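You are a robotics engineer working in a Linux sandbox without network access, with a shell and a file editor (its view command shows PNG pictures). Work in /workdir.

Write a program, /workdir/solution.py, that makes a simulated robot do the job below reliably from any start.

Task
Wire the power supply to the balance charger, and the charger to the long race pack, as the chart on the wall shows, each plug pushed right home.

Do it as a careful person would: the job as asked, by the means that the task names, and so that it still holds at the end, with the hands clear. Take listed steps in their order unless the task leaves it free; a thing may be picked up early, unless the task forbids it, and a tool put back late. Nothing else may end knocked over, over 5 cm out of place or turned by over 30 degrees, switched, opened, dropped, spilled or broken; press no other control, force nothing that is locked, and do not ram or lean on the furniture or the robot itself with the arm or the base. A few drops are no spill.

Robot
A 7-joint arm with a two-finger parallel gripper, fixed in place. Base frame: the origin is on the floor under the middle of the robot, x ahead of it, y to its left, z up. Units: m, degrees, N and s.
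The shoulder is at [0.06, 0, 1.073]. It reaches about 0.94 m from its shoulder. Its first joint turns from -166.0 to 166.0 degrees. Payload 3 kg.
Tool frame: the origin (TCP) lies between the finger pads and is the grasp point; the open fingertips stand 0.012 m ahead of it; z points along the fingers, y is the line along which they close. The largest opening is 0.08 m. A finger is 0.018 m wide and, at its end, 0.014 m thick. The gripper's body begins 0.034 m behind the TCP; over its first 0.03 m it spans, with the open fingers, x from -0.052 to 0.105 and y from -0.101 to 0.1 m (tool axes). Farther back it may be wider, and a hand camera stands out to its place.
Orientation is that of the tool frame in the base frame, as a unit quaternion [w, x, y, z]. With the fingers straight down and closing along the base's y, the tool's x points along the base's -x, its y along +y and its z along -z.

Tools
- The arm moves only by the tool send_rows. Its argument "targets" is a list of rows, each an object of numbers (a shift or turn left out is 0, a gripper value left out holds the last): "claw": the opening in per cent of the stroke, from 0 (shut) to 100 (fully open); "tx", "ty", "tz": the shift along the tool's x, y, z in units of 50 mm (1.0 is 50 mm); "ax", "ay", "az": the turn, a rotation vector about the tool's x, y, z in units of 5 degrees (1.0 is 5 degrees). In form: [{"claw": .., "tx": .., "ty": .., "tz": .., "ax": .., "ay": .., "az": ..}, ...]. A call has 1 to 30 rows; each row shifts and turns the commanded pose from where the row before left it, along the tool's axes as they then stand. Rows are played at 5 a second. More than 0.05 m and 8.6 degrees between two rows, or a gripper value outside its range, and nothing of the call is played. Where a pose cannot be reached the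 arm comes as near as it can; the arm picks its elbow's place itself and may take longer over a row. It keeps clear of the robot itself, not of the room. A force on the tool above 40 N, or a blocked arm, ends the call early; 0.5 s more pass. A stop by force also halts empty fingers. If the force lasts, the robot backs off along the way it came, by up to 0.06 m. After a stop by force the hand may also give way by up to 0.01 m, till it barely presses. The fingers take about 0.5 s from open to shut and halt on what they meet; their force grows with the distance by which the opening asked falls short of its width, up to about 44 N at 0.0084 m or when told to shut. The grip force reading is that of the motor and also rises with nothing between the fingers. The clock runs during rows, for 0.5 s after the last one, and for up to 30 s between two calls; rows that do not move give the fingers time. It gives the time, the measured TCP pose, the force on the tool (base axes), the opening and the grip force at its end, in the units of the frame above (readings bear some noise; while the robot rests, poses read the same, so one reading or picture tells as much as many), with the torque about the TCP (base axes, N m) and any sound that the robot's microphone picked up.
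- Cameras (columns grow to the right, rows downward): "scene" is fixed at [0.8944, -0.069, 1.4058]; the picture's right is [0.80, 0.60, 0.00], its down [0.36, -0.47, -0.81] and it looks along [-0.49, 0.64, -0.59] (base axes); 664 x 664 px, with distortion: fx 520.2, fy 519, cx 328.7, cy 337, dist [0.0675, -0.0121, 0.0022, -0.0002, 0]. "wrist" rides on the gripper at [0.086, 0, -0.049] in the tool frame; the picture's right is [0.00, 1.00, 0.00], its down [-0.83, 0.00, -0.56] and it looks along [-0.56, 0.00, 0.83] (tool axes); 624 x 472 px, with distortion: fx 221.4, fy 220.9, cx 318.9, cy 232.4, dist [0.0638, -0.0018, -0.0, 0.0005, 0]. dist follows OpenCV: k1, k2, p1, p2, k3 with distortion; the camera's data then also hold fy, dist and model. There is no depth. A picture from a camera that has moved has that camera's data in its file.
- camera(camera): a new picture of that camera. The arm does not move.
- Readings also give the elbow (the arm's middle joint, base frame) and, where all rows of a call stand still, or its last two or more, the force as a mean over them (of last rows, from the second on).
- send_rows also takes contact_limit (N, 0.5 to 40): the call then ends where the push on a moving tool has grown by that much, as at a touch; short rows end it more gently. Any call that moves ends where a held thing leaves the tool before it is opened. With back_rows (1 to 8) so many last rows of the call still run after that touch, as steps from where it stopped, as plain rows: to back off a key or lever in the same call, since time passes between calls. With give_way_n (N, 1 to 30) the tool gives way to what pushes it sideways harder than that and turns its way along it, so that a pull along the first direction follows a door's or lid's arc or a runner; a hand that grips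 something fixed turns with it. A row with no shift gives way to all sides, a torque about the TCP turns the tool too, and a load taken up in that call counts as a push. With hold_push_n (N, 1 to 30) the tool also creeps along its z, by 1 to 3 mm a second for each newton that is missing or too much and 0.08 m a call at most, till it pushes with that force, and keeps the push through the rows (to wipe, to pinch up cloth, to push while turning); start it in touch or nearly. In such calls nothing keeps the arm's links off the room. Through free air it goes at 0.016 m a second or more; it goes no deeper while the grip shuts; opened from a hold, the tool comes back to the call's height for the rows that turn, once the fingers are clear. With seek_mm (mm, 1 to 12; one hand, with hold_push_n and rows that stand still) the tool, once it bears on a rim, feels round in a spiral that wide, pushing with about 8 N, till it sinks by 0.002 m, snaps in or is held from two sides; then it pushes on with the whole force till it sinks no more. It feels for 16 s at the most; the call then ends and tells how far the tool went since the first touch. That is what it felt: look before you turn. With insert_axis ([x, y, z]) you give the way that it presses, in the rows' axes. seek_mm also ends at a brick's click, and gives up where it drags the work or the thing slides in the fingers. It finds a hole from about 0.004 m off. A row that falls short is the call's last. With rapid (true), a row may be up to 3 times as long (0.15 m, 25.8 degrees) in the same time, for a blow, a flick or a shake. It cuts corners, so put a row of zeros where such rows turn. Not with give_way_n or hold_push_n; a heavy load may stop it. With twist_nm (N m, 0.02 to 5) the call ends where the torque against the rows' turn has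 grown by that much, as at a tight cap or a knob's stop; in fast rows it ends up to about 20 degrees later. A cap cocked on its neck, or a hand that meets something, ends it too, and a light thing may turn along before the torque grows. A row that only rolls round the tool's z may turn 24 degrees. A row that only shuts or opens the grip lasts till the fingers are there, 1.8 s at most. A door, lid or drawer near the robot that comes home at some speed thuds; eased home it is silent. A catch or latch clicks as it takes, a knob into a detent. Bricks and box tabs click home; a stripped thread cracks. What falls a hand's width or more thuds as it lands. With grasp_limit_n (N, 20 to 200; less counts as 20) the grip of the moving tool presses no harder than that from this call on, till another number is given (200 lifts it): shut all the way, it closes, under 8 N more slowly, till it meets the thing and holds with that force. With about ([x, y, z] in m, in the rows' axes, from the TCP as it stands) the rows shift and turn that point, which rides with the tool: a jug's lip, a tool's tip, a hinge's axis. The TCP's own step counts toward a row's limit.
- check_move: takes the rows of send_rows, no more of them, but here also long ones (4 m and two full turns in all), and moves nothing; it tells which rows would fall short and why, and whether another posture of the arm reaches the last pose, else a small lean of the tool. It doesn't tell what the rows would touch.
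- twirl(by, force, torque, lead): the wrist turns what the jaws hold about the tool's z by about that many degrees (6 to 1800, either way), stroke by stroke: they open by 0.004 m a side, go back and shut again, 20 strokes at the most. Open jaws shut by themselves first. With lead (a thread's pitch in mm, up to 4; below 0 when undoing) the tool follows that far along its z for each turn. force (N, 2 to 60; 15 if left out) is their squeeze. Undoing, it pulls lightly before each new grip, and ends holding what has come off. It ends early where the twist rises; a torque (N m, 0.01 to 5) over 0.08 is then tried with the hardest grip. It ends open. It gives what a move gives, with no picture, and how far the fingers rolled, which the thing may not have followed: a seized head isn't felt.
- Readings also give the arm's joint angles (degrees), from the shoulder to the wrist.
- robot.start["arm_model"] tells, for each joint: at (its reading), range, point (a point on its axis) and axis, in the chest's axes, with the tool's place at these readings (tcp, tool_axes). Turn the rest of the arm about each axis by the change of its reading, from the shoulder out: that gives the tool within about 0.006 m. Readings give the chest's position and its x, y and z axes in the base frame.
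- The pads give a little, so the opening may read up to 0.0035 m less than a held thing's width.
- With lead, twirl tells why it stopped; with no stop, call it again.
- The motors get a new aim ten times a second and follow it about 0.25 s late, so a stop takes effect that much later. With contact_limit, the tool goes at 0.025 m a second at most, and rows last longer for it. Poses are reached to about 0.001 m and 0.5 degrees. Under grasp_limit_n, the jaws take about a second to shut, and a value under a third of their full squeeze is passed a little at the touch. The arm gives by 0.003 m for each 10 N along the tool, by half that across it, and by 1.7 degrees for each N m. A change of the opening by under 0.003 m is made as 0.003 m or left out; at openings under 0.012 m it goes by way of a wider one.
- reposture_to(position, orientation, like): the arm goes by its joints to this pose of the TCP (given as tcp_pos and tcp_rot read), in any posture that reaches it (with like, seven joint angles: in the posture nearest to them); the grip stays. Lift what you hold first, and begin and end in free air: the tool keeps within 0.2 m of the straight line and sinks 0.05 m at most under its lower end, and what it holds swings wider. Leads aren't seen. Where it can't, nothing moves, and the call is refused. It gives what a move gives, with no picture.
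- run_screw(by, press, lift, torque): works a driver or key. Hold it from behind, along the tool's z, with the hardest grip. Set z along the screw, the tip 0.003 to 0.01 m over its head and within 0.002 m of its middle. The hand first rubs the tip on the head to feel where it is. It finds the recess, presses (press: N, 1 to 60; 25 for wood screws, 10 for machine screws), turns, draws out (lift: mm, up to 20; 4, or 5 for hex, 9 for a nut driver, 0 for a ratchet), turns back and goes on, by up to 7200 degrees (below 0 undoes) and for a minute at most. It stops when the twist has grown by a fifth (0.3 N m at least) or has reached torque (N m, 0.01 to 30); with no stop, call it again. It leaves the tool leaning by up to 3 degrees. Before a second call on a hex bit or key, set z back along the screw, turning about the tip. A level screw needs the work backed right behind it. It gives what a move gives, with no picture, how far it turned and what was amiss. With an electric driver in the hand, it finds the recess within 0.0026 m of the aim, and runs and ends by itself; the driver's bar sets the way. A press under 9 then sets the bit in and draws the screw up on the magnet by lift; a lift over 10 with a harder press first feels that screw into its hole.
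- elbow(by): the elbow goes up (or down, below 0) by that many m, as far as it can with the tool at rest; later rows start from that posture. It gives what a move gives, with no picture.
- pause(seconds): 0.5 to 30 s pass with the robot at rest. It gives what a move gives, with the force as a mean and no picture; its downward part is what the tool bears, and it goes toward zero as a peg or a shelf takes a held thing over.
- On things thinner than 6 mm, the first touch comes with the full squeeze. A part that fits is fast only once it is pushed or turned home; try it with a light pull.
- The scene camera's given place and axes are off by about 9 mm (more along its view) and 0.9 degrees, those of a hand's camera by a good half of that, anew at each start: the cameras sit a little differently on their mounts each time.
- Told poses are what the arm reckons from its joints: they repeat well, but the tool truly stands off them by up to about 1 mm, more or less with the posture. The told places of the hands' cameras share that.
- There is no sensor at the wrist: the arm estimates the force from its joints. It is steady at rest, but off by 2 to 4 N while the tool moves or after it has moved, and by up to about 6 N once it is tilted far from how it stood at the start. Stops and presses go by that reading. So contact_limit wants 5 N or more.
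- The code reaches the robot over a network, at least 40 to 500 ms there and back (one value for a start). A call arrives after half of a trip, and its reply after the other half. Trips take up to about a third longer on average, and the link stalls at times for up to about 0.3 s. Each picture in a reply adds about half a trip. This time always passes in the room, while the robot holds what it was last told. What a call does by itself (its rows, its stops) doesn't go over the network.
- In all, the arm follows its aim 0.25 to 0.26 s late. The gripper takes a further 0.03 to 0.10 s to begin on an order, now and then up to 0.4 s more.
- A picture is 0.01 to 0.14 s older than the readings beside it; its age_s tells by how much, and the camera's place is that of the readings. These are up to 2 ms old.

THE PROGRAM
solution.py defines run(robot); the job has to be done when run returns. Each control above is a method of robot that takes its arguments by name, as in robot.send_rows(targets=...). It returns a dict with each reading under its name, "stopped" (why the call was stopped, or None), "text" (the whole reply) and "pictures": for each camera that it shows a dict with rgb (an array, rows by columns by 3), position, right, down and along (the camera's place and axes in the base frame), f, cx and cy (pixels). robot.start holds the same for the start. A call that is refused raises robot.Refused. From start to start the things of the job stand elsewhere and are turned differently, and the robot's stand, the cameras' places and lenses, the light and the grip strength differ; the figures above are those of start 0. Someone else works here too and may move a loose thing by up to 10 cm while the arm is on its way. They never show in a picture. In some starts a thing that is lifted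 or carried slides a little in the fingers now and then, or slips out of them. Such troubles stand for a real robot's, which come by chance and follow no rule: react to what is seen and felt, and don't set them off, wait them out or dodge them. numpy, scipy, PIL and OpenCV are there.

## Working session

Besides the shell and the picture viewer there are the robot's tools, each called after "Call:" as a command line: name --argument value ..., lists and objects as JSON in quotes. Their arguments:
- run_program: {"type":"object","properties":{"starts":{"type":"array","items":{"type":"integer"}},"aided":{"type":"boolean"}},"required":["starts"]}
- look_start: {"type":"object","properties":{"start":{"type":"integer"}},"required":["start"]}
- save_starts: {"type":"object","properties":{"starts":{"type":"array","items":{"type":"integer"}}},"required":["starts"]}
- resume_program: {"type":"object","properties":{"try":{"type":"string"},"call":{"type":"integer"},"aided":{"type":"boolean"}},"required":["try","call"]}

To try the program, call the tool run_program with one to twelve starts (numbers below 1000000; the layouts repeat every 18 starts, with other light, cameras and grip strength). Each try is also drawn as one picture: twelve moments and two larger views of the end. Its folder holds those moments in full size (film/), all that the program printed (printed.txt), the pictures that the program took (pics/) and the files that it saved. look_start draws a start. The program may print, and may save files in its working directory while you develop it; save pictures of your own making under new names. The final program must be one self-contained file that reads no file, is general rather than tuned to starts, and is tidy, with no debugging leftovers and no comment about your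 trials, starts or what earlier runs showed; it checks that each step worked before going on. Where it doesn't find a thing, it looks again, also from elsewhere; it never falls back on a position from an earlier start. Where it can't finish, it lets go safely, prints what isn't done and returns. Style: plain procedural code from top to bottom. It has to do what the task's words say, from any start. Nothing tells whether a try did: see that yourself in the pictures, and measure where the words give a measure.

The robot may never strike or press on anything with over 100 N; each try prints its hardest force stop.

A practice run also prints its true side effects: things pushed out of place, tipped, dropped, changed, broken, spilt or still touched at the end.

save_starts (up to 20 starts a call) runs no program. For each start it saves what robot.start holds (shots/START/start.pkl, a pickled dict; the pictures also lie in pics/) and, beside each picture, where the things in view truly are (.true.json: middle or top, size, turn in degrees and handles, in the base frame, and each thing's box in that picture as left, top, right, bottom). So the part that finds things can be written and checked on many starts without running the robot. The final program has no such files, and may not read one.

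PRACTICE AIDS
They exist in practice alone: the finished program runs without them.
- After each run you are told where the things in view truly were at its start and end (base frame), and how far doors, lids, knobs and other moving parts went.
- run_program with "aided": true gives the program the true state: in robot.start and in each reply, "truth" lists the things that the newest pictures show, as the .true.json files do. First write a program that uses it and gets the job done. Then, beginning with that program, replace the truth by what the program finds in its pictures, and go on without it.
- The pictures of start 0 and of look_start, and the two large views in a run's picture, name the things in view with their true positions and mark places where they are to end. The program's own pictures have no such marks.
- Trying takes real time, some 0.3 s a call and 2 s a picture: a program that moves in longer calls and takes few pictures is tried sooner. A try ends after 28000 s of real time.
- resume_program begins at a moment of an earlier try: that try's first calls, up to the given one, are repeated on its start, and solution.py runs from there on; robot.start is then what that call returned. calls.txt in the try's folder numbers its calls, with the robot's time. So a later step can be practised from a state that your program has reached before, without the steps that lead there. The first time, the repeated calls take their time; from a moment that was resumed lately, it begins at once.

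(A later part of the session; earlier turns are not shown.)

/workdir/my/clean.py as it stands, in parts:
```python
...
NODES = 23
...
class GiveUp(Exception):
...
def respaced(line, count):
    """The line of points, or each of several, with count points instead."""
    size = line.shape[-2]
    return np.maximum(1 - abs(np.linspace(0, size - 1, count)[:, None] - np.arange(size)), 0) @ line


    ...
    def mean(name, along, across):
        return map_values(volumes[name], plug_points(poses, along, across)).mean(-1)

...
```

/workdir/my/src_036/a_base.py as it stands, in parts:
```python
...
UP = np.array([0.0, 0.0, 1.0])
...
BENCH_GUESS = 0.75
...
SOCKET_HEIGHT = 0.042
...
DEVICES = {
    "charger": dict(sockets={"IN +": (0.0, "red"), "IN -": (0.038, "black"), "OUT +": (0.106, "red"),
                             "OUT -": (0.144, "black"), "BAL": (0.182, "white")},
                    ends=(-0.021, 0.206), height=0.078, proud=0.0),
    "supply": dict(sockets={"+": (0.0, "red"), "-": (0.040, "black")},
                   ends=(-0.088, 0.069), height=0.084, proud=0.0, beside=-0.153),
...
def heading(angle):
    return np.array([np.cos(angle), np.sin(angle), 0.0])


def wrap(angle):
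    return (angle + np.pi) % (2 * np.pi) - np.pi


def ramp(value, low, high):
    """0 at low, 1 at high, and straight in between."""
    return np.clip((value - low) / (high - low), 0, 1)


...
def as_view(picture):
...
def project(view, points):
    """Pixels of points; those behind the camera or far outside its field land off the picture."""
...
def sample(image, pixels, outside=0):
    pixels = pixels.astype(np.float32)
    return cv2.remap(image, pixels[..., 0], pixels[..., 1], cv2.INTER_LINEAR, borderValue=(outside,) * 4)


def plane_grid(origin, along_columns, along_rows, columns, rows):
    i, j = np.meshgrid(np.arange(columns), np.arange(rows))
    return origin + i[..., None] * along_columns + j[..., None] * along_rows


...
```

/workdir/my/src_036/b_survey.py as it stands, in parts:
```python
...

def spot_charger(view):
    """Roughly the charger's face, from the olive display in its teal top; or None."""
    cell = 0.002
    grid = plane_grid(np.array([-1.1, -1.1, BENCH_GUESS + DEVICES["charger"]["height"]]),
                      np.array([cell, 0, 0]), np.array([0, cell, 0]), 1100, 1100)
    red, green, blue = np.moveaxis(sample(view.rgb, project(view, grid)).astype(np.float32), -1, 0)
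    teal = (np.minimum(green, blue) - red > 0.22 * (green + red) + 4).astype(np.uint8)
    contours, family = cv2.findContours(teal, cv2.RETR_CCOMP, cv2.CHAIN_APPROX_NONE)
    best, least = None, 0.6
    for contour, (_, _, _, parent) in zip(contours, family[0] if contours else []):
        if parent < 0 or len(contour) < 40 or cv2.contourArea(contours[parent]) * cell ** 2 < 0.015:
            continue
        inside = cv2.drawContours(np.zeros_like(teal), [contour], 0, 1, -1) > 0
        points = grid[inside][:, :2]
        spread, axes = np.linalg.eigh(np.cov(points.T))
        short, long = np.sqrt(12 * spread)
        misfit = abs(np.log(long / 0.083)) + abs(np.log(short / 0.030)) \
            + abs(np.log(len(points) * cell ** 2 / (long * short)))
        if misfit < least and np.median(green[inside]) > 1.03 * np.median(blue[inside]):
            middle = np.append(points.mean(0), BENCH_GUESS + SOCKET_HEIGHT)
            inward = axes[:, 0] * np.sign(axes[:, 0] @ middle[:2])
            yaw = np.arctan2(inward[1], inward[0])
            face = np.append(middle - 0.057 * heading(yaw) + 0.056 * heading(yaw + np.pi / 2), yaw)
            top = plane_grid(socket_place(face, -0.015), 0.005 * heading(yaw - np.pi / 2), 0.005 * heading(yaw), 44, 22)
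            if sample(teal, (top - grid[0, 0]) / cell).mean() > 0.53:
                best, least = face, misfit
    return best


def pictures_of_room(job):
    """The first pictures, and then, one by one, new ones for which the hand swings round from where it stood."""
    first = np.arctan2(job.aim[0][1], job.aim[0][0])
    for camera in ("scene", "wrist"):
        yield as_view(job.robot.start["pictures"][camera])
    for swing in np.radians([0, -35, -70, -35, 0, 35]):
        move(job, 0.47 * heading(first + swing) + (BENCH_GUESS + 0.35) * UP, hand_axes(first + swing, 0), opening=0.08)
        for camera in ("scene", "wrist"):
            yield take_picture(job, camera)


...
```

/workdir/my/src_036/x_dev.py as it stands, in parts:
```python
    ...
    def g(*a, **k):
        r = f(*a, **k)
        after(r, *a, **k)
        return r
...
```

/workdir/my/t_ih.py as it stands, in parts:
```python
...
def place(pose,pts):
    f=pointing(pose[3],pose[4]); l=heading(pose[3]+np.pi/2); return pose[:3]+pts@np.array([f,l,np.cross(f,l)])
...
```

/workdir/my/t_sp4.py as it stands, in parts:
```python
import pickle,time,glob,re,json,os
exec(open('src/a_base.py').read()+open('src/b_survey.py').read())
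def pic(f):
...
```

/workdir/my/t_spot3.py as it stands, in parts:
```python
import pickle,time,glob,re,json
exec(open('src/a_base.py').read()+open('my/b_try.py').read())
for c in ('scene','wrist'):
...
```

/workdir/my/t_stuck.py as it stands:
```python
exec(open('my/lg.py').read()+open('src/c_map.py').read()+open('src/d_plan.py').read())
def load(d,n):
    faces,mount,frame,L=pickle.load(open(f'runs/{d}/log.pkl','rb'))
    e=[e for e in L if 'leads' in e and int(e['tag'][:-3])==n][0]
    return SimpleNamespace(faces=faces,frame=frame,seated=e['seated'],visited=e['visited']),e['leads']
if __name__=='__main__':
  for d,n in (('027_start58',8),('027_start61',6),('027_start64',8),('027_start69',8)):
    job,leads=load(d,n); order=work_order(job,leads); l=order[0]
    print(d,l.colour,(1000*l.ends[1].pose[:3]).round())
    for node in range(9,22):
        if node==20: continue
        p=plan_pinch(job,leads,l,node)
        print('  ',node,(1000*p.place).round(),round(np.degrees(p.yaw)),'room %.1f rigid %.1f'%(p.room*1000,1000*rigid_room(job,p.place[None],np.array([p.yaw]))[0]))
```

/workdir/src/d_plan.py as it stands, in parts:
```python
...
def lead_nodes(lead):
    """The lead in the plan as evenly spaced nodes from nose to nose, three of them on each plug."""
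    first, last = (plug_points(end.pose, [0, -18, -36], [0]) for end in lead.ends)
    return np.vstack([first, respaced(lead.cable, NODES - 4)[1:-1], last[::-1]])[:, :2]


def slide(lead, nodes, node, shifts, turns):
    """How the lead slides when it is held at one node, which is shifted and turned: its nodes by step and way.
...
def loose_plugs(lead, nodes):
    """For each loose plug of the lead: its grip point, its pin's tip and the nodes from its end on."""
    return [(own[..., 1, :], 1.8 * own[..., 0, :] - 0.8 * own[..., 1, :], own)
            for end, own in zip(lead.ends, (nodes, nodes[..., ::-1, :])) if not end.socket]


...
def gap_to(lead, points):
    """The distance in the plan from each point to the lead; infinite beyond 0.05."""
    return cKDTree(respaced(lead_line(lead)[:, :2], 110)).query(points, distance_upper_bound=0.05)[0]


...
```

View /workdir/my/z.png

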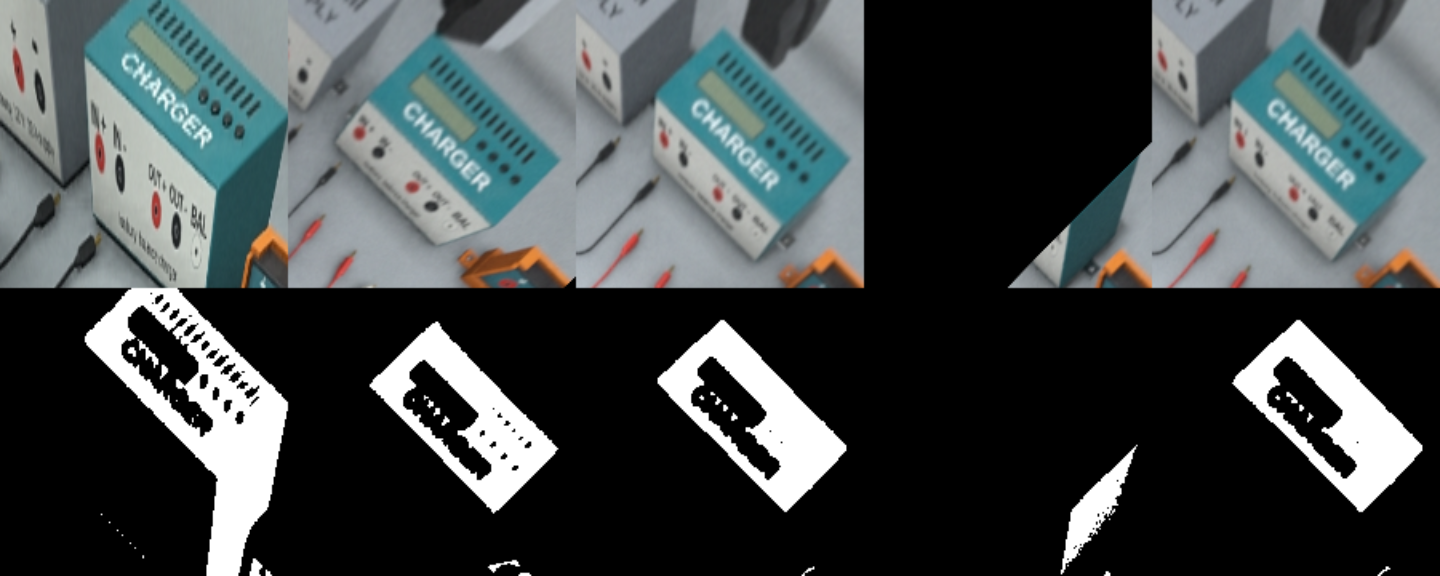

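```bash
cd /workdir; python3 - <<'EOF'
s=open('src/b_survey.py').read()
a=s.index('def spot_charger'); b=s.index('def pictures_of_room')
s=s[:a]+'''def spot_charger(view):
    """Roughly the charger's face, from how display and lettering lie in its teal top; or None."""
    cell, (left, right) = 0.004, DEVICES["charger"]["ends"]
    along, depth = np.meshgrid(np.arange(left, right, cell), np.arange(-0.02, 0.111, cell))
    pattern = np.float32(depth > 0)
    pattern[(abs(along - 0.056) < 0.042) & (abs(depth - 0.057) < 0.016)] = 0
    pattern[(abs(along - 0.095) < 0.070) & (abs(depth - 0.025) < 0.014)] = 0.2
    red, green, blue = np.moveaxis(view.rgb.astype(np.float32), -1, 0)
    teal = ramp((np.minimum(green, blue) - red) / (green + red + 20), 0.12, 0.26)
    best, least = None, 0.5
    for yaw in np.radians(np.arange(-180, 180, 4)):
        across, inward = heading(yaw - np.pi / 2), heading(yaw)
        corner = 0.3 * inward - 0.9 * across + (BENCH_GUESS + DEVICES["charger"]["height"]) * UP
        grid = plane_grid(corner, cell * across, cell * inward, 450, 200)
        misfit = cv2.matchTemplate(sample(teal, project(view, grid)), pattern, cv2.TM_SQDIFF) / pattern.size
        if misfit.min() < least:
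            least = misfit.min()
            x, y, _ = grid[np.unravel_index(misfit.argmin(), misfit.shape)] - left * across + 0.02 * inward
            best = np.array([x, y, BENCH_GUESS + SOCKET_HEIGHT, yaw])
    DBG.append(least)
    return best


'''+s[b:]
open('my/b_try.py','w').write(s)
EOF
cat > my/t_sp5.py <<'EOF'
import pickle,time,glob,re,json,os,sys
exec(open('src/a_base.py').read()+open(sys.argv[1]).read())
T={}
for f in glob.glob('runs/*/dev.txt'):
    m=re.match(r'survey \[(.*?)\] (\S+)',open(f).readline())
    if m: T.setdefault(int(re.search(r'start(\d+)',f)[1])%18,[]).append([*map(float,m[1].split()),float(m[2])])
T={k:np.median(v,0) for k,v in T.items()}
def pic(f):
    p=json.load(open(f)); p['rgb']=cv2.imread(f[:-4]+'png')[...,::-1].copy(); return as_view(p)
F={}
for f in sorted(glob.glob('shots/*/pics/000_*[et].json')+glob.glob('runs/*/pics/000_*[et].json')+glob.glob('runs/037_start244/pics/*.json')):
    if 'true' not in f and sys.argv[2] in f: F.setdefault((int(re.search(r'(?:start|shots/)(\d+)',f)[1]),os.path.basename(f)),f)
R=[];t0=time.time()
for (i,n),f in sorted(F.items()):
    DBG=[0]; g=spot_charger(pic(f)); t=T[i%18]; a=np.radians(t[3])
    e=None if g is None else [round(1000*(g[:3]-t[:3])@heading(a)),round(1000*(g[:3]-t[:3])@heading(a+np.pi/2)),round(np.degrees(wrap(g[3]-a)))]
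    R.append((round(float(DBG[-1]),3),i,n[:3],e))
ok=lambda r:r[3] and max(map(abs,r[3][:2]))<60 and abs(r[3][2])<12
G=sorted(r for r in R if ok(r)); B=sorted((r for r in R if not ok(r)),key=lambda r:r[0]); e=np.array([r[3] for r in G])
print(sys.argv[2],len(G),len(B),'t',round((time.time()-t0)/len(R),2),e.mean(0).round(1),e.std(0).round(1),e.min(0),e.max(0)); print(' good',np.percentile([r[0] for r in G],[0,25,50,75,90]).round(3),G[-8:]); print(' bad',B[:6]); print([r for r in R if r[1]==244])
EOF
(python3 my/t_sp5.py my/b_try.py scene > my/o1.txt 2>&1 & python3 my/t_sp5.py my/b_try.py wrist > my/o2.txt 2>&1; wait); cat my/o1.txt my/o2.txt
```

```text
scene 142 0 t 2.23 [ 4.8  3.1 -0.9] [17.4 16.   1.3] [-31 -41  -5] [55 36  3]
 good [0.058 0.07  0.075 0.083 0.091] [(0.148, 244, '000', [55, 35, -5]), (0.149, 244, '002', [55, 35, -5]), (0.149, 244, '005', [55, 35, -5]), (0.149, 244, '008', [55, 35, -5]), (0.149, 244, '011', [55, 35, -5]), (0.149, 244, '014', [55, 35, -5]), (0.149, 244, '018', [55, 35, -5]), (0.194, 1, '000', [-11, 3, -1])]
 bad []
[(0.148, 244, '000', [55, 35, -5]), (0.149, 244, '002', [55, 35, -5]), (0.149, 244, '005', [55, 35, -5]), (0.149, 244, '008', [55, 35, -5]), (0.149, 244, '011', [55, 35, -5]), (0.149, 244, '014', [55, 35, -5]), (0.149, 244, '018', [55, 35, -5])]
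wrist 95 47 t 2.55 [ 1.6  0.7 -0.9] [7.  5.4 1. ] [-16 -12  -5] [18 18  3]
 good [0.047 0.079 0.098 0.12  0.189] [(0.22, 78, '000', [-3, -3, -1]), (0.24, 4, '000', [2, -4, 0]), (0.263, 1013, '000', [16, -1, -1]), (0.274, 41, '000', [0, 3, -1]), (0.279, 220, '000', [5, 7, -4]), (0.285, 64, '000', [0, -5, -1]), (0.344, 11, '000', [14, -4, -5]), (0.347, 105, '000', [0, 5, -5])]
 bad [(0.176, 54, '000', [-168, -658, 7]), (0.184, 1032, '000', [-182, -648, 7]), (0.184, 1038, '000', [-189, -637, 7]), (0.185, 0, '000', [-181, -699, 3]), (0.186, 39, '000', [-181, -642, 3]), (0.189, 17, '000', [-175, -687, 3])]
[(0.151, 244, '000', [0, -1, -1]), (0.068, 244, '003', [4, -5, -1]), (0.054, 244, '006', [4, -5, -1]), (0.278, 244, '009', [-250, -620, 11]), (0.054, 244, '012', [4, -5, -1]), (0.065, 244, '015', [0, -5, -1]), (0.5, 244, '019', None)]
```

```bash
cd /workdir; sed -e 's/best, least = None, 0.5$/best, least = None, 0.13/' -e '/DBG.append/d' my/b_try.py > src/b_survey.py; sed -n 3,40p src/b_survey.py; python3 - <<'EOF'
import pickle,glob,re,numpy as np
T={}
for f in glob.glob('runs/*/dev.txt'):
    m=re.match(r'survey \[(.*?)\] (\S+)',open(f).readline())
    if m: T[int(re.search(r'start(\d+)',f)[1])%18]=[*map(float,m[1].split()),float(m[2])]
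R=[]
for d in glob.glob('shots/*'):
    s=pickle.load(open(d+'/start.pkl','rb')); t=T[int(d[6:])%18]; a=np.radians(t[3]); c=np.array(t[:2])+0.09*np.array([np.sin(a),-np.cos(a)]); p=s['tcp_pos']
    R.append((np.degrees(np.arctan2(c[1],c[0])-np.arctan2(p[1],p[0])),np.degrees(np.arctan2(p[1],p[0])),np.hypot(*p[:2]),p[2]))
R=np.array(R); print(R.min(0).round(2),R.max(0).round(2),np.sort(R[:,0]).round()[::4])
EOF
```

```text
def spot_charger(view):
    """Roughly the charger's face, from how display and lettering lie in its teal top; or None."""
    cell, (left, right) = 0.004, DEVICES["charger"]["ends"]
    along, depth = np.meshgrid(np.arange(left, right, cell), np.arange(-0.02, 0.111, cell))
    pattern = np.float32(depth > 0)
    pattern[(abs(along - 0.056) < 0.042) & (abs(depth - 0.057) < 0.016)] = 0
    pattern[(abs(along - 0.095) < 0.070) & (abs(depth - 0.025) < 0.014)] = 0.2
    red, green, blue = np.moveaxis(view.rgb.astype(np.float32), -1, 0)
    teal = ramp((np.minimum(green, blue) - red) / (green + red + 20), 0.12, 0.26)
    best, least = None, 0.13
    for yaw in np.radians(np.arange(-180, 180, 4)):
        across, inward = heading(yaw - np.pi / 2), heading(yaw)
        corner = 0.3 * inward - 0.9 * across + (BENCH_GUESS + DEVICES["charger"]["height"]) * UP
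        grid = plane_grid(corner, cell * across, cell * inward, 450, 200)
        misfit = cv2.matchTemplate(sample(teal, project(view, grid)), pattern, cv2.TM_SQDIFF) / pattern.size
        if misfit.min() < least:
            least = misfit.min()
            x, y, _ = grid[np.unravel_index(misfit.argmin(), misfit.shape)] - left * across + 0.02 * inward
            best = np.array([x, y, BENCH_GUESS + SOCKET_HEIGHT, yaw])
    return best


def pictures_of_room(job):
    """The first pictures, and then, one by one, new ones for which the hand swings round from where it stood."""
    first = np.arctan2(job.aim[0][1], job.aim[0][0])
    for camera in ("scene", "wrist"):
        yield as_view(job.robot.start["pictures"][camera])
    for swing in np.radians([0, -35, -70, -35, 0, 35]):
        move(job, 0.47 * heading(first + swing) + (BENCH_GUESS + 0.35) * UP, hand_axes(first + swing, 0), opening=0.08)
        for camera in ("scene", "wrist"):
            yield take_picture(job, camera)


def socket_place(face, offset):
    """face is (x, y, z of the first socket, yaw of the way in)."""
    return face[:3] + offset * heading(face[3] - np.pi / 2)


[-47.49  11.53   0.37   1.02] [ 39.67 106.83   0.56   1.13] [-47. -41. -37. -32. -30. -22. -14.   3.   6.  13.  16.  19.  28.  33.
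  39.]
```

```bash
cd /workdir; sed -i 's/np.radians(\[0, -35, -70, -35, 0, 35\])/np.radians([0, -25, -50, 0, 25, 50])/' src/b_survey.py; sh my/mk.sh dev; awk 'length>120' my/clean.py; cp -r src my/src_038
```

```text
(no output)
```

Call:
run_program --starts '[244,1003,1,1006,1033,1013,300,301,302,303]'

```text
start 244: the program ran to its end; ended at 935 s after 497 calls; force stops 0; side effects: none; picture: runs/038_start244/film.png
truly, at the start (base frame, m): red charging lead middle [0.065, 0.674, 0.753]; red lead plug middle [0.07, 0.787, 0.755], turned -24.0 degrees; red lead plug middle [0.147, 0.753, 0.755], turned -24.0 degrees; black charging lead middle [0.187, 0.588, 0.753]; black lead plug middle [0.231, 0.693, 0.755], turned -44.0 degrees; black lead plug middle [0.291, 0.634, 0.755], turned -44.0 degrees; red charging lead middle [0.226, 0.442, 0.754]; red lead plug middle [0.268, 0.552, 0.755], turned -39.0 degrees; red lead plug middle [0.317, 0.496, 0.755], turned -36.0 degrees; white charging lead middle [0.276, 0.375, 0.753]; white lead plug middle [0.344, 0.452, 0.755], turned -64.0 degrees; white lead plug middle [0.39, 0.392, 0.755], turned -63.0 degrees; black charging lead middle [0.492, 0.212, 0.753]; black lead plug middle [0.519, 0.323, 0.755], turned -35.0 degrees; black lead plug middle [0.588, 0.274, 0.755], turned -35.0 degrees
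truly, at the end (base frame, m): red charging lead middle [0.181, 0.646, 0.773]; red lead plug middle [0.197, 0.77, 0.792], turned -45.0 degrees; red lead plug middle [0.305, 0.662, 0.792], turned -45.0 degrees; black charging lead middle [0.209, 0.619, 0.771]; black lead plug middle [0.225, 0.741, 0.792], turned -45.0 degrees; black lead plug middle [0.332, 0.635, 0.792], turned -45.0 degrees; red charging lead middle [0.38, 0.453, 0.775]; red lead plug middle [0.38, 0.586, 0.792], turned -45.0 degrees; red lead plug middle [0.515, 0.451, 0.792], turned -45.0 degrees; white charging lead middle [0.418, 0.41, 0.771]; white lead plug middle [0.431, 0.53, 0.792], turned -45.0 degrees; white lead plug middle [0.544, 0.418, 0.792], turned -47.0 degrees; black charging lead middle [0.434, 0.416, 0.78]; black lead plug middle [0.407, 0.56, 0.792], turned -45.0 degrees; black lead plug middle [0.579, 0.388, 0.792], turned -45.0 degrees
All five leads are plugged in as the chart shows.

start 1003: the program ran to its end; ended at 1053 s after 493 calls; force stops 0; side effects: none; picture: runs/038_start1003/film.png
truly, at the start (base frame, m): red charging lead middle [-0.032, 0.522, 0.751]; red lead plug middle [0.026, 0.62, 0.755], turned -52.0 degrees; red lead plug middle [0.077, 0.554, 0.755], turned -52.0 degrees; black charging lead middle [0.135, 0.51, 0.753]; black lead plug middle [0.181, 0.609, 0.755], turned -46.0 degrees; black lead plug middle [0.239, 0.562, 0.755], turned -45.0 degrees; red charging lead middle [0.156, 0.504, 0.753]; red lead plug middle [0.223, 0.6, 0.755], turned -57.0 degrees; red lead plug middle [0.264, 0.526, 0.755], turned -52.0 degrees; white charging lead middle [0.29, 0.352, 0.753]; white lead plug middle [0.302,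 0.462, 0.755], turned -29.0 degrees; white lead plug middle [0.376, 0.422, 0.755], turned -29.0 degrees; black charging lead middle [0.299, 0.259, 0.753]; black lead plug middle [0.39, 0.328, 0.755], turned -73.0 degrees; black lead plug middle [0.411, 0.247, 0.755], turned -75.0 degrees
truly, at the end (base frame, m): red charging lead middle [0.181, 0.575, 0.774]; red lead plug middle [0.197, 0.699, 0.792], turned -45.0 degrees; red lead plug middle [0.305, 0.591, 0.792], turned -45.0 degrees; black charging lead middle [0.208, 0.548, 0.772]; black lead plug middle [0.225, 0.671, 0.792], turned -45.0 degrees; black lead plug middle [0.332, 0.564, 0.792], turned -45.0 degrees; red charging lead middle [0.381, 0.383, 0.774]; red lead plug middle [0.38, 0.516, 0.792], turned -45.0 degrees; red lead plug middle [0.515, 0.381, 0.792], turned -45.0 degrees; white charging lead middle [0.422, 0.335, 0.772]; white lead plug middle [0.431, 0.459, 0.792], turned -46.0 degrees; white lead plug middle [0.545, 0.347, 0.792], turned -45.0 degrees; black charging lead middle [0.436, 0.346, 0.775]; black lead plug middle [0.407, 0.489, 0.792], turned -45.0 degrees; black lead plug middle [0.579, 0.317, 0.792], turned -45.0 degrees
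All five leads are plugged in as the chart shows.

start 1: the program ran to its end; ended at 900 s after 468 calls; force stops 0; side effects: none; picture: runs/038_start1/film.png
truly, at the start (base frame, m): red charging lead middle [-0.045, 0.617, 0.753]; red lead plug middle [0.035, 0.697, 0.755], turned -67.0 degrees; red lead plug middle [0.068, 0.62, 0.755], turned -67.0 degrees; black charging lead middle [0.045, 0.514, 0.752]; black lead plug middle [0.134, 0.586, 0.755], turned -73.0 degrees; black lead plug middle [0.159, 0.505, 0.755], turned -73.0 degrees; red charging lead middle [0.177, 0.516, 0.756]; red lead plug middle [0.174, 0.634, 0.755], turned -51.0 degrees; red lead plug middle [0.227, 0.569, 0.755], turned -51.0 degrees; white charging lead middle [0.386, 0.27, 0.753]; white lead plug middle [0.39, 0.381, 0.755], turned -24.0 degrees; white lead plug middle [0.466, 0.346, 0.755], turned -24.0 degrees; black charging lead middle [0.483, 0.224, 0.753]; black lead plug middle [0.534, 0.326, 0.755], turned -48.0 degrees; black lead plug middle [0.59, 0.263, 0.755], turned -48.0 degrees
truly, at the end (base frame, m): red charging lead middle [0.145, 0.611, 0.773]; red lead plug middle [0.161, 0.734, 0.792], turned -45.0 degrees; red lead plug middle [0.27, 0.626, 0.792], turned -45.0 degrees; black charging lead middle [0.173, 0.583, 0.771]; black lead plug middle [0.19, 0.706, 0.792], turned -45.0 degrees; black lead plug middle [0.297, 0.599, 0.792], turned -45.0 degrees; red charging lead middle [0.366, 0.41, 0.783]; red lead plug middle [0.345, 0.551, 0.792], turned -45.0 degrees; red lead plug middle [0.48, 0.416, 0.792], turned -45.0 degrees; white charging lead middle [0.386, 0.372, 0.771]; white lead plug middle [0.396, 0.495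, 0.792], turned -45.0 degrees; white lead plug middle [0.509, 0.382, 0.792], turned -45.0 degrees; black charging lead middle [0.399, 0.381, 0.78]; black lead plug middle [0.372, 0.524, 0.792], turned -45.0 degrees; black lead plug middle [0.543, 0.353, 0.792], turned -45.0 degrees
All five leads are plugged in as the chart shows.

start 1006: the program ran to its end; ended at 957 s after 493 calls; force stops 0; side effects: none; picture: runs/038_start1006/film.png
truly, at the start (base frame, m): red charging lead middle [0.064, 0.621, 0.752]; red lead plug middle [0.155, 0.69, 0.755], turned -75.0 degrees; red lead plug middle [0.177, 0.609, 0.755], turned -75.0 degrees; black charging lead middle [0.301, 0.573, 0.753]; black lead plug middle [0.3, 0.687, 0.755], turned -21.0 degrees; black lead plug middle [0.378, 0.657, 0.755], turned -21.0 degrees; red charging lead middle [0.327, 0.468, 0.753]; red lead plug middle [0.392, 0.561, 0.755], turned -57.0 degrees; red lead plug middle [0.438, 0.491, 0.755], turned -56.0 degrees; white charging lead middle [0.322, 0.359, 0.753]; white lead plug middle [0.371, 0.459, 0.756], turned -50.0 degrees; white lead plug middle [0.428, 0.392, 0.755], turned -50.0 degrees; black charging lead middle [0.371, 0.261, 0.75]; black lead plug middle [0.469, 0.318, 0.755], turned -81.0 degrees; black lead plug middle [0.482, 0.235, 0.755], turned -81.0 degrees
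truly, at the end (base frame, m): red charging lead middle [0.287, 0.611, 0.772]; red lead plug middle [0.303, 0.734, 0.792], turned -45.0 degrees; red lead plug middle [0.411, 0.626, 0.792], turned -45.0 degrees; black charging lead middle [0.314, 0.584, 0.773]; black lead plug middle [0.331, 0.706, 0.792], turned -45.0 degrees; black lead plug middle [0.438, 0.599, 0.792], turned -45.0 degrees; red charging lead middle [0.487, 0.418, 0.775]; red lead plug middle [0.486, 0.551, 0.792], turned -45.0 degrees; red lead plug middle [0.621, 0.416, 0.792], turned -45.0 degrees; white charging lead middle [0.528, 0.372, 0.771]; white lead plug middle [0.538, 0.495, 0.792], turned -45.0 degrees; white lead plug middle [0.651, 0.382, 0.792], turned -45.0 degrees; black charging lead middle [0.542, 0.381, 0.775]; black lead plug middle [0.513, 0.524, 0.792], turned -45.0 degrees; black lead plug middle [0.685, 0.352, 0.792], turned -45.0 degrees
All five leads are plugged in as the chart shows.

start 1033: the program ran to its end; ended at 714 s after 345 calls; force stops 0; side effects: charge black a on the floor; charge black b on the floor; picture: runs/038_start1033/film.png
truly, at the start (base frame, m): red charging lead middle [0.126, 0.64, 0.753]; red lead plug middle [0.151, 0.752, 0.755], turned -34.0 degrees; red lead plug middle [0.22, 0.704, 0.755], turned -34.0 degrees; black charging lead middle [0.219, 0.514, 0.753]; black lead plug middle [0.274, 0.614, 0.755], turned -50.0 degrees; black lead plug middle [0.327, 0.549, 0.755], turned -50.0 degrees; red charging lead middle [0.357, 0.381, 0.753]; red lead plug middle [0.388, 0.491, 0.755], turned -37.0 degrees; red lead plug middle [0.455, 0.44, 0.755], turned -37.0 degrees; white charging lead middle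 [0.549, 0.295, 0.753]; white lead plug middle [0.561, 0.399, 0.755], turned -30.0 degrees; white lead plug middle [0.634, 0.357, 0.755], turned -30.0 degrees; black charging lead middle [0.398, 0.26, 0.752]; black lead plug middle [0.481, 0.338, 0.755], turned -69.0 degrees; black lead plug middle [0.512, 0.259, 0.755], turned -69.0 degrees
truly, at the end (base frame, m): red charging lead middle [0.288, 0.61, 0.773]; red lead plug middle [0.303, 0.734, 0.792], turned -45.0 degrees; red lead plug middle [0.411, 0.626, 0.792], turned -45.0 degrees; black charging lead middle [0.315, 0.583, 0.772]; black lead plug middle [0.331, 0.706, 0.792], turned -45.0 degrees; black lead plug middle [0.438, 0.599, 0.792], turned -45.0 degrees; red charging lead middle [0.487, 0.418, 0.772]; red lead plug middle [0.486, 0.551, 0.792], turned -45.0 degrees; white charging lead middle [0.529, 0.376, 0.773]; white lead plug middle [0.538, 0.495, 0.792], turned -45.0 degrees; black charging lead middle [0.366, 0.347, 0.004]; black lead plug middle [0.252, 0.279, 0.005], turned -37.0 degrees; black lead plug middle [0.427, 0.225, 0.005], turned 8.0 degrees
Not finished: a black plug lies where the hand cannot get at it. Sockets without a plug: charger OUT -, pack -.

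start 1013: the program ran to its end; ended at 1049 s after 493 calls; force stops 0; side effects: none; picture: runs/038_start1013/film.png
truly, at the start (base frame, m): red charging lead middle [0.047, 0.565, 0.752]; red lead plug middle [0.102, 0.665, 0.755], turned -51.0 degrees; red lead plug middle [0.155, 0.6, 0.755], turned -51.0 degrees; black charging lead middle [0.156, 0.478, 0.752]; black lead plug middle [0.236, 0.559, 0.755], turned -66.0 degrees; black lead plug middle [0.27, 0.482, 0.755], turned -66.0 degrees; red charging lead middle [0.307, 0.386, 0.753]; red lead plug middle [0.38, 0.474, 0.755], turned -62.0 degrees; red lead plug middle [0.42, 0.4, 0.755], turned -62.0 degrees; white charging lead middle [0.425, 0.278, 0.755]; white lead plug middle [0.483, 0.361, 0.755], turned -48.0 degrees; white lead plug middle [0.539, 0.298, 0.755], turned -48.0 degrees; black charging lead middle [0.415, 0.169, 0.752]; black lead plug middle [0.41, 0.283, 0.755], turned -19.0 degrees; black lead plug middle [0.49, 0.255, 0.755], turned -19.0 degrees
truly, at the end (base frame, m): red charging lead middle [0.252, 0.575, 0.773]; red lead plug middle [0.268, 0.699, 0.792], turned -45.0 degrees; red lead plug middle [0.376, 0.591, 0.792], turned -45.0 degrees; black charging lead middle [0.28, 0.547, 0.772]; black lead plug middle [0.296, 0.671, 0.792], turned -45.0 degrees; black lead plug middle [0.403, 0.564, 0.792], turned -45.0 degrees; red charging lead middle [0.452, 0.383, 0.772]; red lead plug middle [0.451, 0.516, 0.792], turned -45.0 degrees; red lead plug middle [0.586, 0.381, 0.792], turned -45.0 degrees; white charging lead middle [0.486, 0.345, 0.777]; white lead plug middle [0.502, 0.46, 0.792], turned -45.0 degrees; white lead plug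 middle [0.615, 0.347, 0.792], turned -45.0 degrees; black charging lead middle [0.506, 0.345, 0.779]; black lead plug middle [0.478, 0.489, 0.792], turned -45.0 degrees; black lead plug middle [0.649, 0.317, 0.792], turned -45.0 degrees
All five leads are plugged in as the chart shows.

start 300: the program ran to its end; ended at 949 s after 493 calls; force stops 0; side effects: none; picture: runs/038_start300/film.png
truly, at the start (base frame, m): red charging lead middle [-0.008, 0.654, 0.753]; red lead plug middle [0.074, 0.732, 0.755], turned -68.0 degrees; red lead plug middle [0.106, 0.654, 0.755], turned -68.0 degrees; black charging lead middle [0.21, 0.534, 0.753]; black lead plug middle [0.216, 0.647, 0.755], turned -25.0 degrees; black lead plug middle [0.292, 0.612, 0.755], turned -25.0 degrees; red charging lead middle [0.275, 0.414, 0.753]; red lead plug middle [0.312, 0.522, 0.755], turned -41.0 degrees; red lead plug middle [0.376, 0.467, 0.755], turned -41.0 degrees; white charging lead middle [0.413, 0.289, 0.752]; white lead plug middle [0.431, 0.39, 0.755], turned -23.0 degrees; white lead plug middle [0.508, 0.357, 0.755], turned -23.0 degrees; black charging lead middle [0.434, 0.192, 0.752]; black lead plug middle [0.48, 0.296, 0.755], turned -45.0 degrees; black lead plug middle [0.539, 0.237, 0.755], turned -45.0 degrees
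truly, at the end (base frame, m): red charging lead middle [0.216, 0.611, 0.773]; red lead plug middle [0.232, 0.734, 0.792], turned -45.0 degrees; red lead plug middle [0.34, 0.626, 0.792], turned -45.0 degrees; black charging lead middle [0.245, 0.582, 0.771]; black lead plug middle [0.26, 0.706, 0.792], turned -45.0 degrees; black lead plug middle [0.367, 0.599, 0.792], turned -45.0 degrees; red charging lead middle [0.416, 0.418, 0.774]; red lead plug middle [0.415, 0.551, 0.792], turned -45.0 degrees; red lead plug middle [0.55, 0.416, 0.792], turned -45.0 degrees; white charging lead middle [0.45, 0.38, 0.771]; white lead plug middle [0.467, 0.495, 0.792], turned -45.0 degrees; white lead plug middle [0.58, 0.382, 0.792], turned -45.0 degrees; black charging lead middle [0.47, 0.38, 0.78]; black lead plug middle [0.442, 0.524, 0.792], turned -45.0 degrees; black lead plug middle [0.614, 0.352, 0.792], turned -45.0 degrees
All five leads are plugged in as the chart shows.

start 301: the program ran to its end; ended at 1235 s after 576 calls; force stops 1, the hardest at 40 N; side effects: none; picture: runs/038_start301/film.png
truly, at the start (base frame, m): red charging lead middle [-0.032, 0.522, 0.751]; red lead plug middle [0.026, 0.62, 0.755], turned -52.0 degrees; red lead plug middle [0.077, 0.554, 0.755], turned -52.0 degrees; black charging lead middle [0.135, 0.51, 0.753]; black lead plug middle [0.181, 0.609, 0.755], turned -46.0 degrees; black lead plug middle [0.239, 0.562, 0.755], turned -45.0 degrees; red charging lead middle [0.156, 0.504, 0.753]; red lead plug middle [0.223, 0.6, 0.755], turned -57.0 degrees; red lead plug middle [0.264, 0.526, 0.755], turned -52.0 degrees; white charging lead middle [0.29, 0.352, 0.753]; white lead plug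 middle [0.302, 0.462, 0.755], turned -29.0 degrees; white lead plug middle [0.376, 0.422, 0.755], turned -29.0 degrees; black charging lead middle [0.299, 0.259, 0.753]; black lead plug middle [0.39, 0.328, 0.755], turned -73.0 degrees; black lead plug middle [0.411, 0.247, 0.755], turned -75.0 degrees
truly, at the end (base frame, m): red charging lead middle [0.181, 0.575, 0.773]; red lead plug middle [0.197, 0.699, 0.792], turned -45.0 degrees; red lead plug middle [0.305, 0.591, 0.792], turned -45.0 degrees; black charging lead middle [0.208, 0.548, 0.771]; black lead plug middle [0.225, 0.671, 0.792], turned -45.0 degrees; black lead plug middle [0.332, 0.564, 0.792], turned -45.0 degrees; red charging lead middle [0.381, 0.383, 0.773]; red lead plug middle [0.38, 0.516, 0.792], turned -45.0 degrees; red lead plug middle [0.515, 0.381, 0.792], turned -45.0 degrees; white charging lead middle [0.422, 0.336, 0.772]; white lead plug middle [0.432, 0.46, 0.792], turned -45.0 degrees; white lead plug middle [0.545, 0.347, 0.792], turned -45.0 degrees; black charging lead middle [0.436, 0.346, 0.776]; black lead plug middle [0.407, 0.489, 0.792], turned -45.0 degrees; black lead plug middle [0.579, 0.317, 0.792], turned -45.0 degrees
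All five leads are plugged in as the chart shows.

start 302: the program ran to its end; ended at 1038 s after 520 calls; force stops 0; side effects: none; picture: runs/038_start302/film.png
truly, at the start (base frame, m): red charging lead middle [0.026, 0.557, 0.752]; red lead plug middle [0.027, 0.671, 0.755], turned -23.0 degrees; red lead plug middle [0.105, 0.639, 0.755], turned -23.0 degrees; black charging lead middle [0.14, 0.598, 0.752]; black lead plug middle [0.177, 0.709, 0.755], turned -44.0 degrees; black lead plug middle [0.238, 0.65, 0.755], turned -44.0 degrees; red charging lead middle [0.28, 0.475, 0.753]; red lead plug middle [0.282, 0.589, 0.755], turned -23.0 degrees; red lead plug middle [0.36, 0.556, 0.755], turned -23.0 degrees; white charging lead middle [0.427, 0.34, 0.753]; white lead plug middle [0.455, 0.446, 0.755], turned -40.0 degrees; white lead plug middle [0.519, 0.392, 0.755], turned -40.0 degrees; black charging lead middle [0.277, 0.328, 0.752]; black lead plug middle [0.377, 0.382, 0.755], turned -84.0 degrees; black lead plug middle [0.386, 0.298, 0.755], turned -84.0 degrees
truly, at the end (base frame, m): red charging lead middle [0.181, 0.646, 0.773]; red lead plug middle [0.197, 0.77, 0.792], turned -45.0 degrees; red lead plug middle [0.305, 0.662, 0.792], turned -45.0 degrees; black charging lead middle [0.212, 0.615, 0.772]; black lead plug middle [0.225, 0.741, 0.792], turned -45.0 degrees; black lead plug middle [0.332, 0.635, 0.792], turned -45.0 degrees; red charging lead middle [0.382, 0.454, 0.771]; red lead plug middle [0.38, 0.587, 0.792], turned -45.0 degrees; red lead plug middle [0.515, 0.452, 0.792], turned -45.0 degrees; white charging lead middle [0.424, 0.408, 0.77]; white lead plug middle [0.432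, 0.531, 0.792], turned -45.0 degrees; white lead plug middle [0.545, 0.417, 0.792], turned -45.0 degrees; black charging lead middle [0.434, 0.416, 0.78]; black lead plug middle [0.407, 0.56, 0.792], turned -45.0 degrees; black lead plug middle [0.579, 0.388, 0.792], turned -45.0 degrees
All five leads are plugged in as the chart shows.

start 303: the program ran to its end; ended at 1114 s after 578 calls; force stops 0; side effects: none; picture: runs/038_start303/film.png
truly, at the start (base frame, m): red charging lead middle [-0.09, 0.624, 0.752]; red lead plug middle [-0.008, 0.703, 0.755], turned -68.0 degrees; red lead plug middle [0.024, 0.625, 0.755], turned -68.0 degrees; black charging lead middle [0.096, 0.611, 0.753]; black lead plug middle [0.191, 0.673, 0.755], turned -79.0 degrees; black lead plug middle [0.208, 0.59, 0.755], turned -79.0 degrees; red charging lead middle [0.243, 0.439, 0.753]; red lead plug middle [0.276, 0.548, 0.755], turned -39.0 degrees; red lead plug middle [0.342, 0.496, 0.755], turned -39.0 degrees; white charging lead middle [0.348, 0.309, 0.753]; white lead plug middle [0.375, 0.417, 0.755], turned -36.0 degrees; white lead plug middle [0.442, 0.367, 0.755], turned -36.0 degrees; black charging lead middle [0.303, 0.216, 0.752]; black lead plug middle [0.347, 0.32, 0.756], turned -45.0 degrees; black lead plug middle [0.408, 0.262, 0.755], turned -45.0 degrees
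truly, at the end (base frame, m): red charging lead middle [0.144, 0.611, 0.776]; red lead plug middle [0.162, 0.734, 0.792], turned -45.0 degrees; red lead plug middle [0.27, 0.626, 0.792], turned -45.0 degrees; black charging lead middle [0.172, 0.585, 0.772]; black lead plug middle [0.19, 0.706, 0.792], turned -45.0 degrees; black lead plug middle [0.297, 0.599, 0.792], turned -45.0 degrees; red charging lead middle [0.345, 0.418, 0.774]; red lead plug middle [0.345, 0.551, 0.792], turned -45.0 degrees; red lead plug middle [0.48, 0.416, 0.792], turned -45.0 degrees; white charging lead middle [0.386, 0.372, 0.771]; white lead plug middle [0.396, 0.495, 0.792], turned -45.0 degrees; white lead plug middle [0.509, 0.382, 0.792], turned -45.0 degrees; black charging lead middle [0.399, 0.38, 0.78]; black lead plug middle [0.372, 0.524, 0.792], turned -45.0 degrees; black lead plug middle [0.543, 0.352, 0.792], turned -45.0 degrees
All five leads are plugged in as the chart shows.
```

```bash
cd /workdir; for d in runs/038_*; do echo ${d:14} $(grep '^END' $d/dev.txt | cut -d' ' -f4-); done; sed -n '/^MAP 5/,$p' runs/038_start1033/dev.txt | grep -v '^END\|inhand\|press True' | cut -c1-140; python3 my/seq.py "038_start1033:5-14" "y0=0.1,y1=-0.56,S=560"
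```

```text
1 dr2 db4 dr2 UNTWIST B1 B1 R0 R0 W3 W3 B4 B4 R2 R2
1003 dr2 dr2 B1 dr2 B1 R0 R0 dw3 B4 B4 W3 W3 R2 R2
1006 db1 db1 R0 R0 db1 dr2 B1 B1 B4 B4 W3 W3 R2 R2
1013 B1 B1 R0 R0 dw3 R2 R2 B4 db4 dw3 B4 dw3 W3 W3
1033 B1 B1 R0 R0 <thud, thud> dw3 R2 R2 W3 W3
244 db1 dr2 B1 B1 R0 R0 W3 W3 R2 dr2 dr2 R2 B4 B4
300 db1 dw3 dr2 B1 B1 R0 R0 db4 W3 W3 R2 R2 B4 B4
301 dr2 dr2 B1 dr2 B1 R0 R0 dw3 B4 B4 dr2 dw3 R2 R2 dw3 UNTWIST W3 W3
302 dr2 B1 B1 R0 R0 dw3 R2 R2 db4 dw3 db4 W3 W3 B4 B4
303 db1 B1 dr2 UNTWIST B1 R0 R0 db4 W3 W3 R2 db4 UNTWIST db4 tb4 UNTWIST R2 B4 B4 - FELT
MAP 5 t365 real51 r0:8 r2:5 b1:13<0 b4:13 w3:9 min0.60 
  order r2 w3 b4 ready False ['-112,-79,6,8,0 room34 leaves29 skew0', '-101,-162,6,7,0 room35 leaves15 skew0']
  take True dz0.5 t396 p-176,-366,14 tilt2.4 w2.6 F-1,-2,-0 j-2,15 
     ['heard: thud, thud'] t404 p-285,-472,17 tilt2.4 w2.6 F-2,-2,-1 j-2,7 
  dw3 n10 at -177,-366,14,-72 to -283,-472,14,-72 room13.4 gain2.3
MAP 6 t430 real46 r0:8 r2:5 b1:13<0 b4:33 w3:11 min0.44 
  order r2 b4 w3 ready True ['-112,-79,6,8,0 room34 leaves29 skew0', '-101,-162,6,7,0 room35 leaves15 skew0']
  take True dz0.6 t453 p-129,-81,15 tilt7.9 w10.9 F-0,-0,0 j-16,14 
  R2 ('charger', 'OUT +')
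MAP 7 t498 real24 r0:8 r2:7 b1:13<0 b4:36 w3:11 min0.44 
  order r2 b4 w3 ready True ['-91,-183,6,333,0 room11 leaves50 skew5']
  take True dz-0.1 t520 p-107,-176,14 tilt7.4 w11.2 F0,-2,-1 j-12,16 
  R2 ('pack', '+')
MAP 8 t565 real30 r0:8 r2:8 b1:12<0 b4:36 w3:10 min0.41 
  order w3 b4 ready True ['-167,-336,6,35,0 room34 leaves34 skew0', '-150,-432,6,29,0 room20 leaves5 skew0']
  take True dz-0.0 t588 p-182,-346,14 tilt6.5 w10.9 F-0,-1,-0 j-9,14 
  W3 ('charger', 'BAL')
MAP 9 t635 real49 r0:8 r2:9<3 b1:13<0 b4:35 w3:9 min0.41 
  order w3 b4 ready True ['-142,-418,6,278,-4 room28 leaves50 skew0']
  take True dz0.1 t660 p-144,-400,15 tilt1.1 w11.2 F-1,-3,-0 j-2,21 
  W3 ('pack', 'BAL')
MAP 10 t702 real43 r0:8 r2:9<3 b1:12<0 b4:34 w3:10 min0.40 
  order b4 ready False []
```

View /workdir/my/z.png

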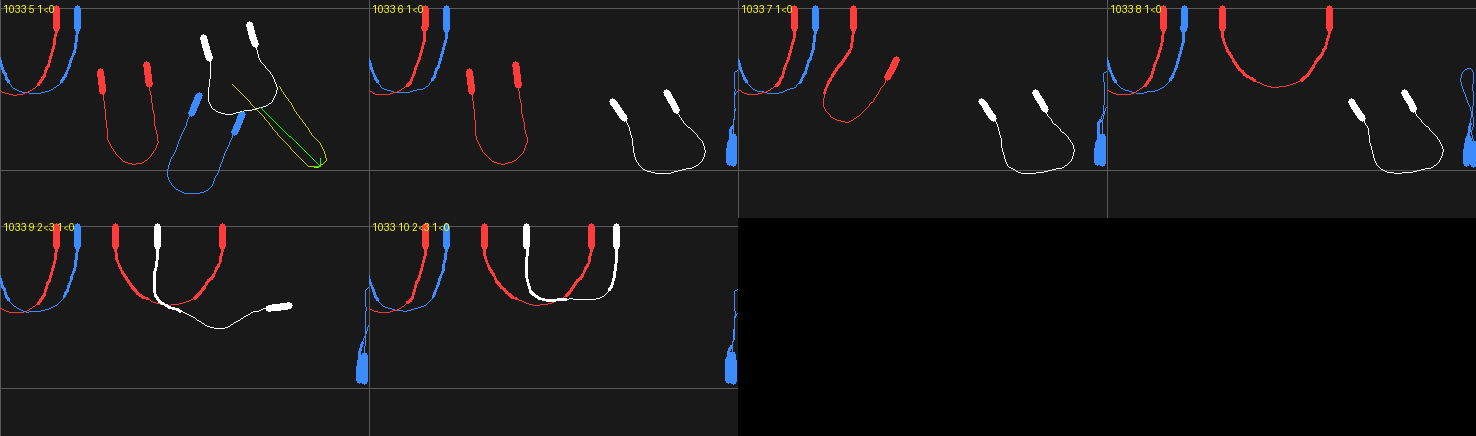

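```bash
cd /workdir; cat > my/t_shove.py <<'EOF'
exec(open('my/t_stuck.py').read().split("if __name__")[0])
R=[]
for f in sorted(glob.glob('runs/02[678]*/log.pkl')+glob.glob('runs/03[1-9]*/log.pkl')):
    d=f.split('/')[1]
    try: faces,mount,frame,L=pickle.load(open(f,'rb'))
    except Exception as e: continue
    M=[e for e in L if 'leads' in e]
    for e,n in zip(M,M[1:]):
        g=e.get('drag')
        if g is None: continue
        lead=g.lead; nodes=lead_nodes(lead); sh=(g.goal-g.pinch.place)[None,:2]
        node=getattr(g.pinch,'node',None) or int(np.linalg.norm(nodes-g.pinch.place[:2],axis=1).argmin().clip(1,NODES-2))
        st=slide(lead,nodes,node,sh,np.array([getattr(g,'yaw',g.pinch.yaw)-g.pinch.yaw]))[:,0]
        stiff=nodes+np.arange(1,17)[:,None,None]/16*sh
        for o in e['leads']:
            if o is lead or o.ends[0].socket: continue
            on=lead_nodes(o); o2=next(l for l in n['leads'] if l.link==o.link); on2=lead_nodes(o2)
            x0=min(on[1,0],on[-2,0]); a=np.sort(on[[1,-2],0]); b=np.sort(on2[[1,-2],0]); act=(a-b).max()
            if d=='038_start1033' and o.colour=='black': act=0.3
            pts=np.vstack([[gr,tp,ow[0],ow[2]] for gr,tp,ow in loose_plugs(o,on)]); out=[]
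            for S in (st,stiff):
                c1=np.linalg.norm(respaced(S,69)[:,:,None]-pts,axis=-1).min((1,2))<0.009
                c2=np.min([gap_to(o,ow[...,:3,:]).min(-1) for _,_,ow in loose_plugs(lead,S)],0)<0.009
                out+= [round(1000*max(-sh[0,0],0)*np.maximum.accumulate(c).mean()) for c in (c1,c2)]
            R.append((round(1000*act),out,round(1000*x0),o.link in lead.under,d+':'+e['tag'][:-3]))
pickle.dump(R,open('my/shove.pkl','wb'))
R.sort(key=lambda r:-r[0]); print(len(R))
for r in R[:22]: print(*r)
for nm,k in (('slide',[0,1]),('both',[0,1,2,3])):
    D=[r for r in R if r[2]-max(r[1][i] for i in k)<-255 and max(r[1][i] for i in k)>10]; print(nm,len(D),len({r[4] for r in D}),'of',len({r[4] for r in R}),sorted(r[0] for r in D))
EOF
python3 my/t_shove.py
```

```text
1234
300 [106, 0, 106, 0] -206 False 038_start1033:5
78 [15, 0, 17, 0] -208 True 028_start78:5
75 [106, 0, 106, 0] -205 False 026_start43:5
65 [78, 0, 78, 10] -210 True 038_start1013:5
64 [78, 0, 78, 10] -210 True 035_start203:5
64 [99, 0, 99, 0] -206 False 036_start223:5
60 [0, 0, 0, 0] -218 True 028_start82:21
59 [78, 0, 78, 10] -211 True 026_start41:5
58 [0, 0, 0, 0] -250 False 027_start69:11
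57 [0, 0, 0, 0] -211 True 028_start77:16
55 [0, 0, 0, 0] -224 True 027_start64:10
53 [78, 0, 78, 10] -211 True 037_start239:5
48 [0, 0, 0, 0] -168 True 027_start64:8
47 [0, 0, 0, 0] -173 True 036_start216:4
45 [92, 0, 92, 0] -215 False 026_start50:6
45 [87, 0, 87, 0] -168 False 028_start78:20
45 [0, 0, 0, 0] -148 True 028_start82:6
45 [92, 0, 92, 0] -215 False 038_start302:6
42 [75, 0, 75, 0] -205 False 037_start241:5
39 [64, 0, 64, 0] -229 False 027_start69:29
39 [75, 0, 75, 0] -205 False 028_start61:8
33 [0, 0, 0, 0] -210 True 035_start207:6
slide 47 46 of 491 [-1, 0, 0, 0, 0, 0, 0, 0, 0, 0, 0, 0, 0, 0, 0, 0, 0, 0, 0, 0, 1, 1, 2, 3, 5, 6, 6, 6, 8, 9, 10, 12, 17, 19, 32, 39, 39, 42, 45, 45, 53, 59, 64, 64, 65, 75, 300]
both 57 55 of 491 [-1, -1, 0, 0, 0, 0, 0, 0, 0, 0, 0, 0, 0, 0, 0, 0, 0, 0, 0, 0, 0, 0, 0, 0, 1, 1, 2, 3, 3, 5, 5, 6, 6, 6, 8, 9, 9, 10, 12, 14, 17, 19, 19, 22, 32, 39, 39, 42, 45, 45, 53, 59, 64, 64, 65, 75, 300]
```

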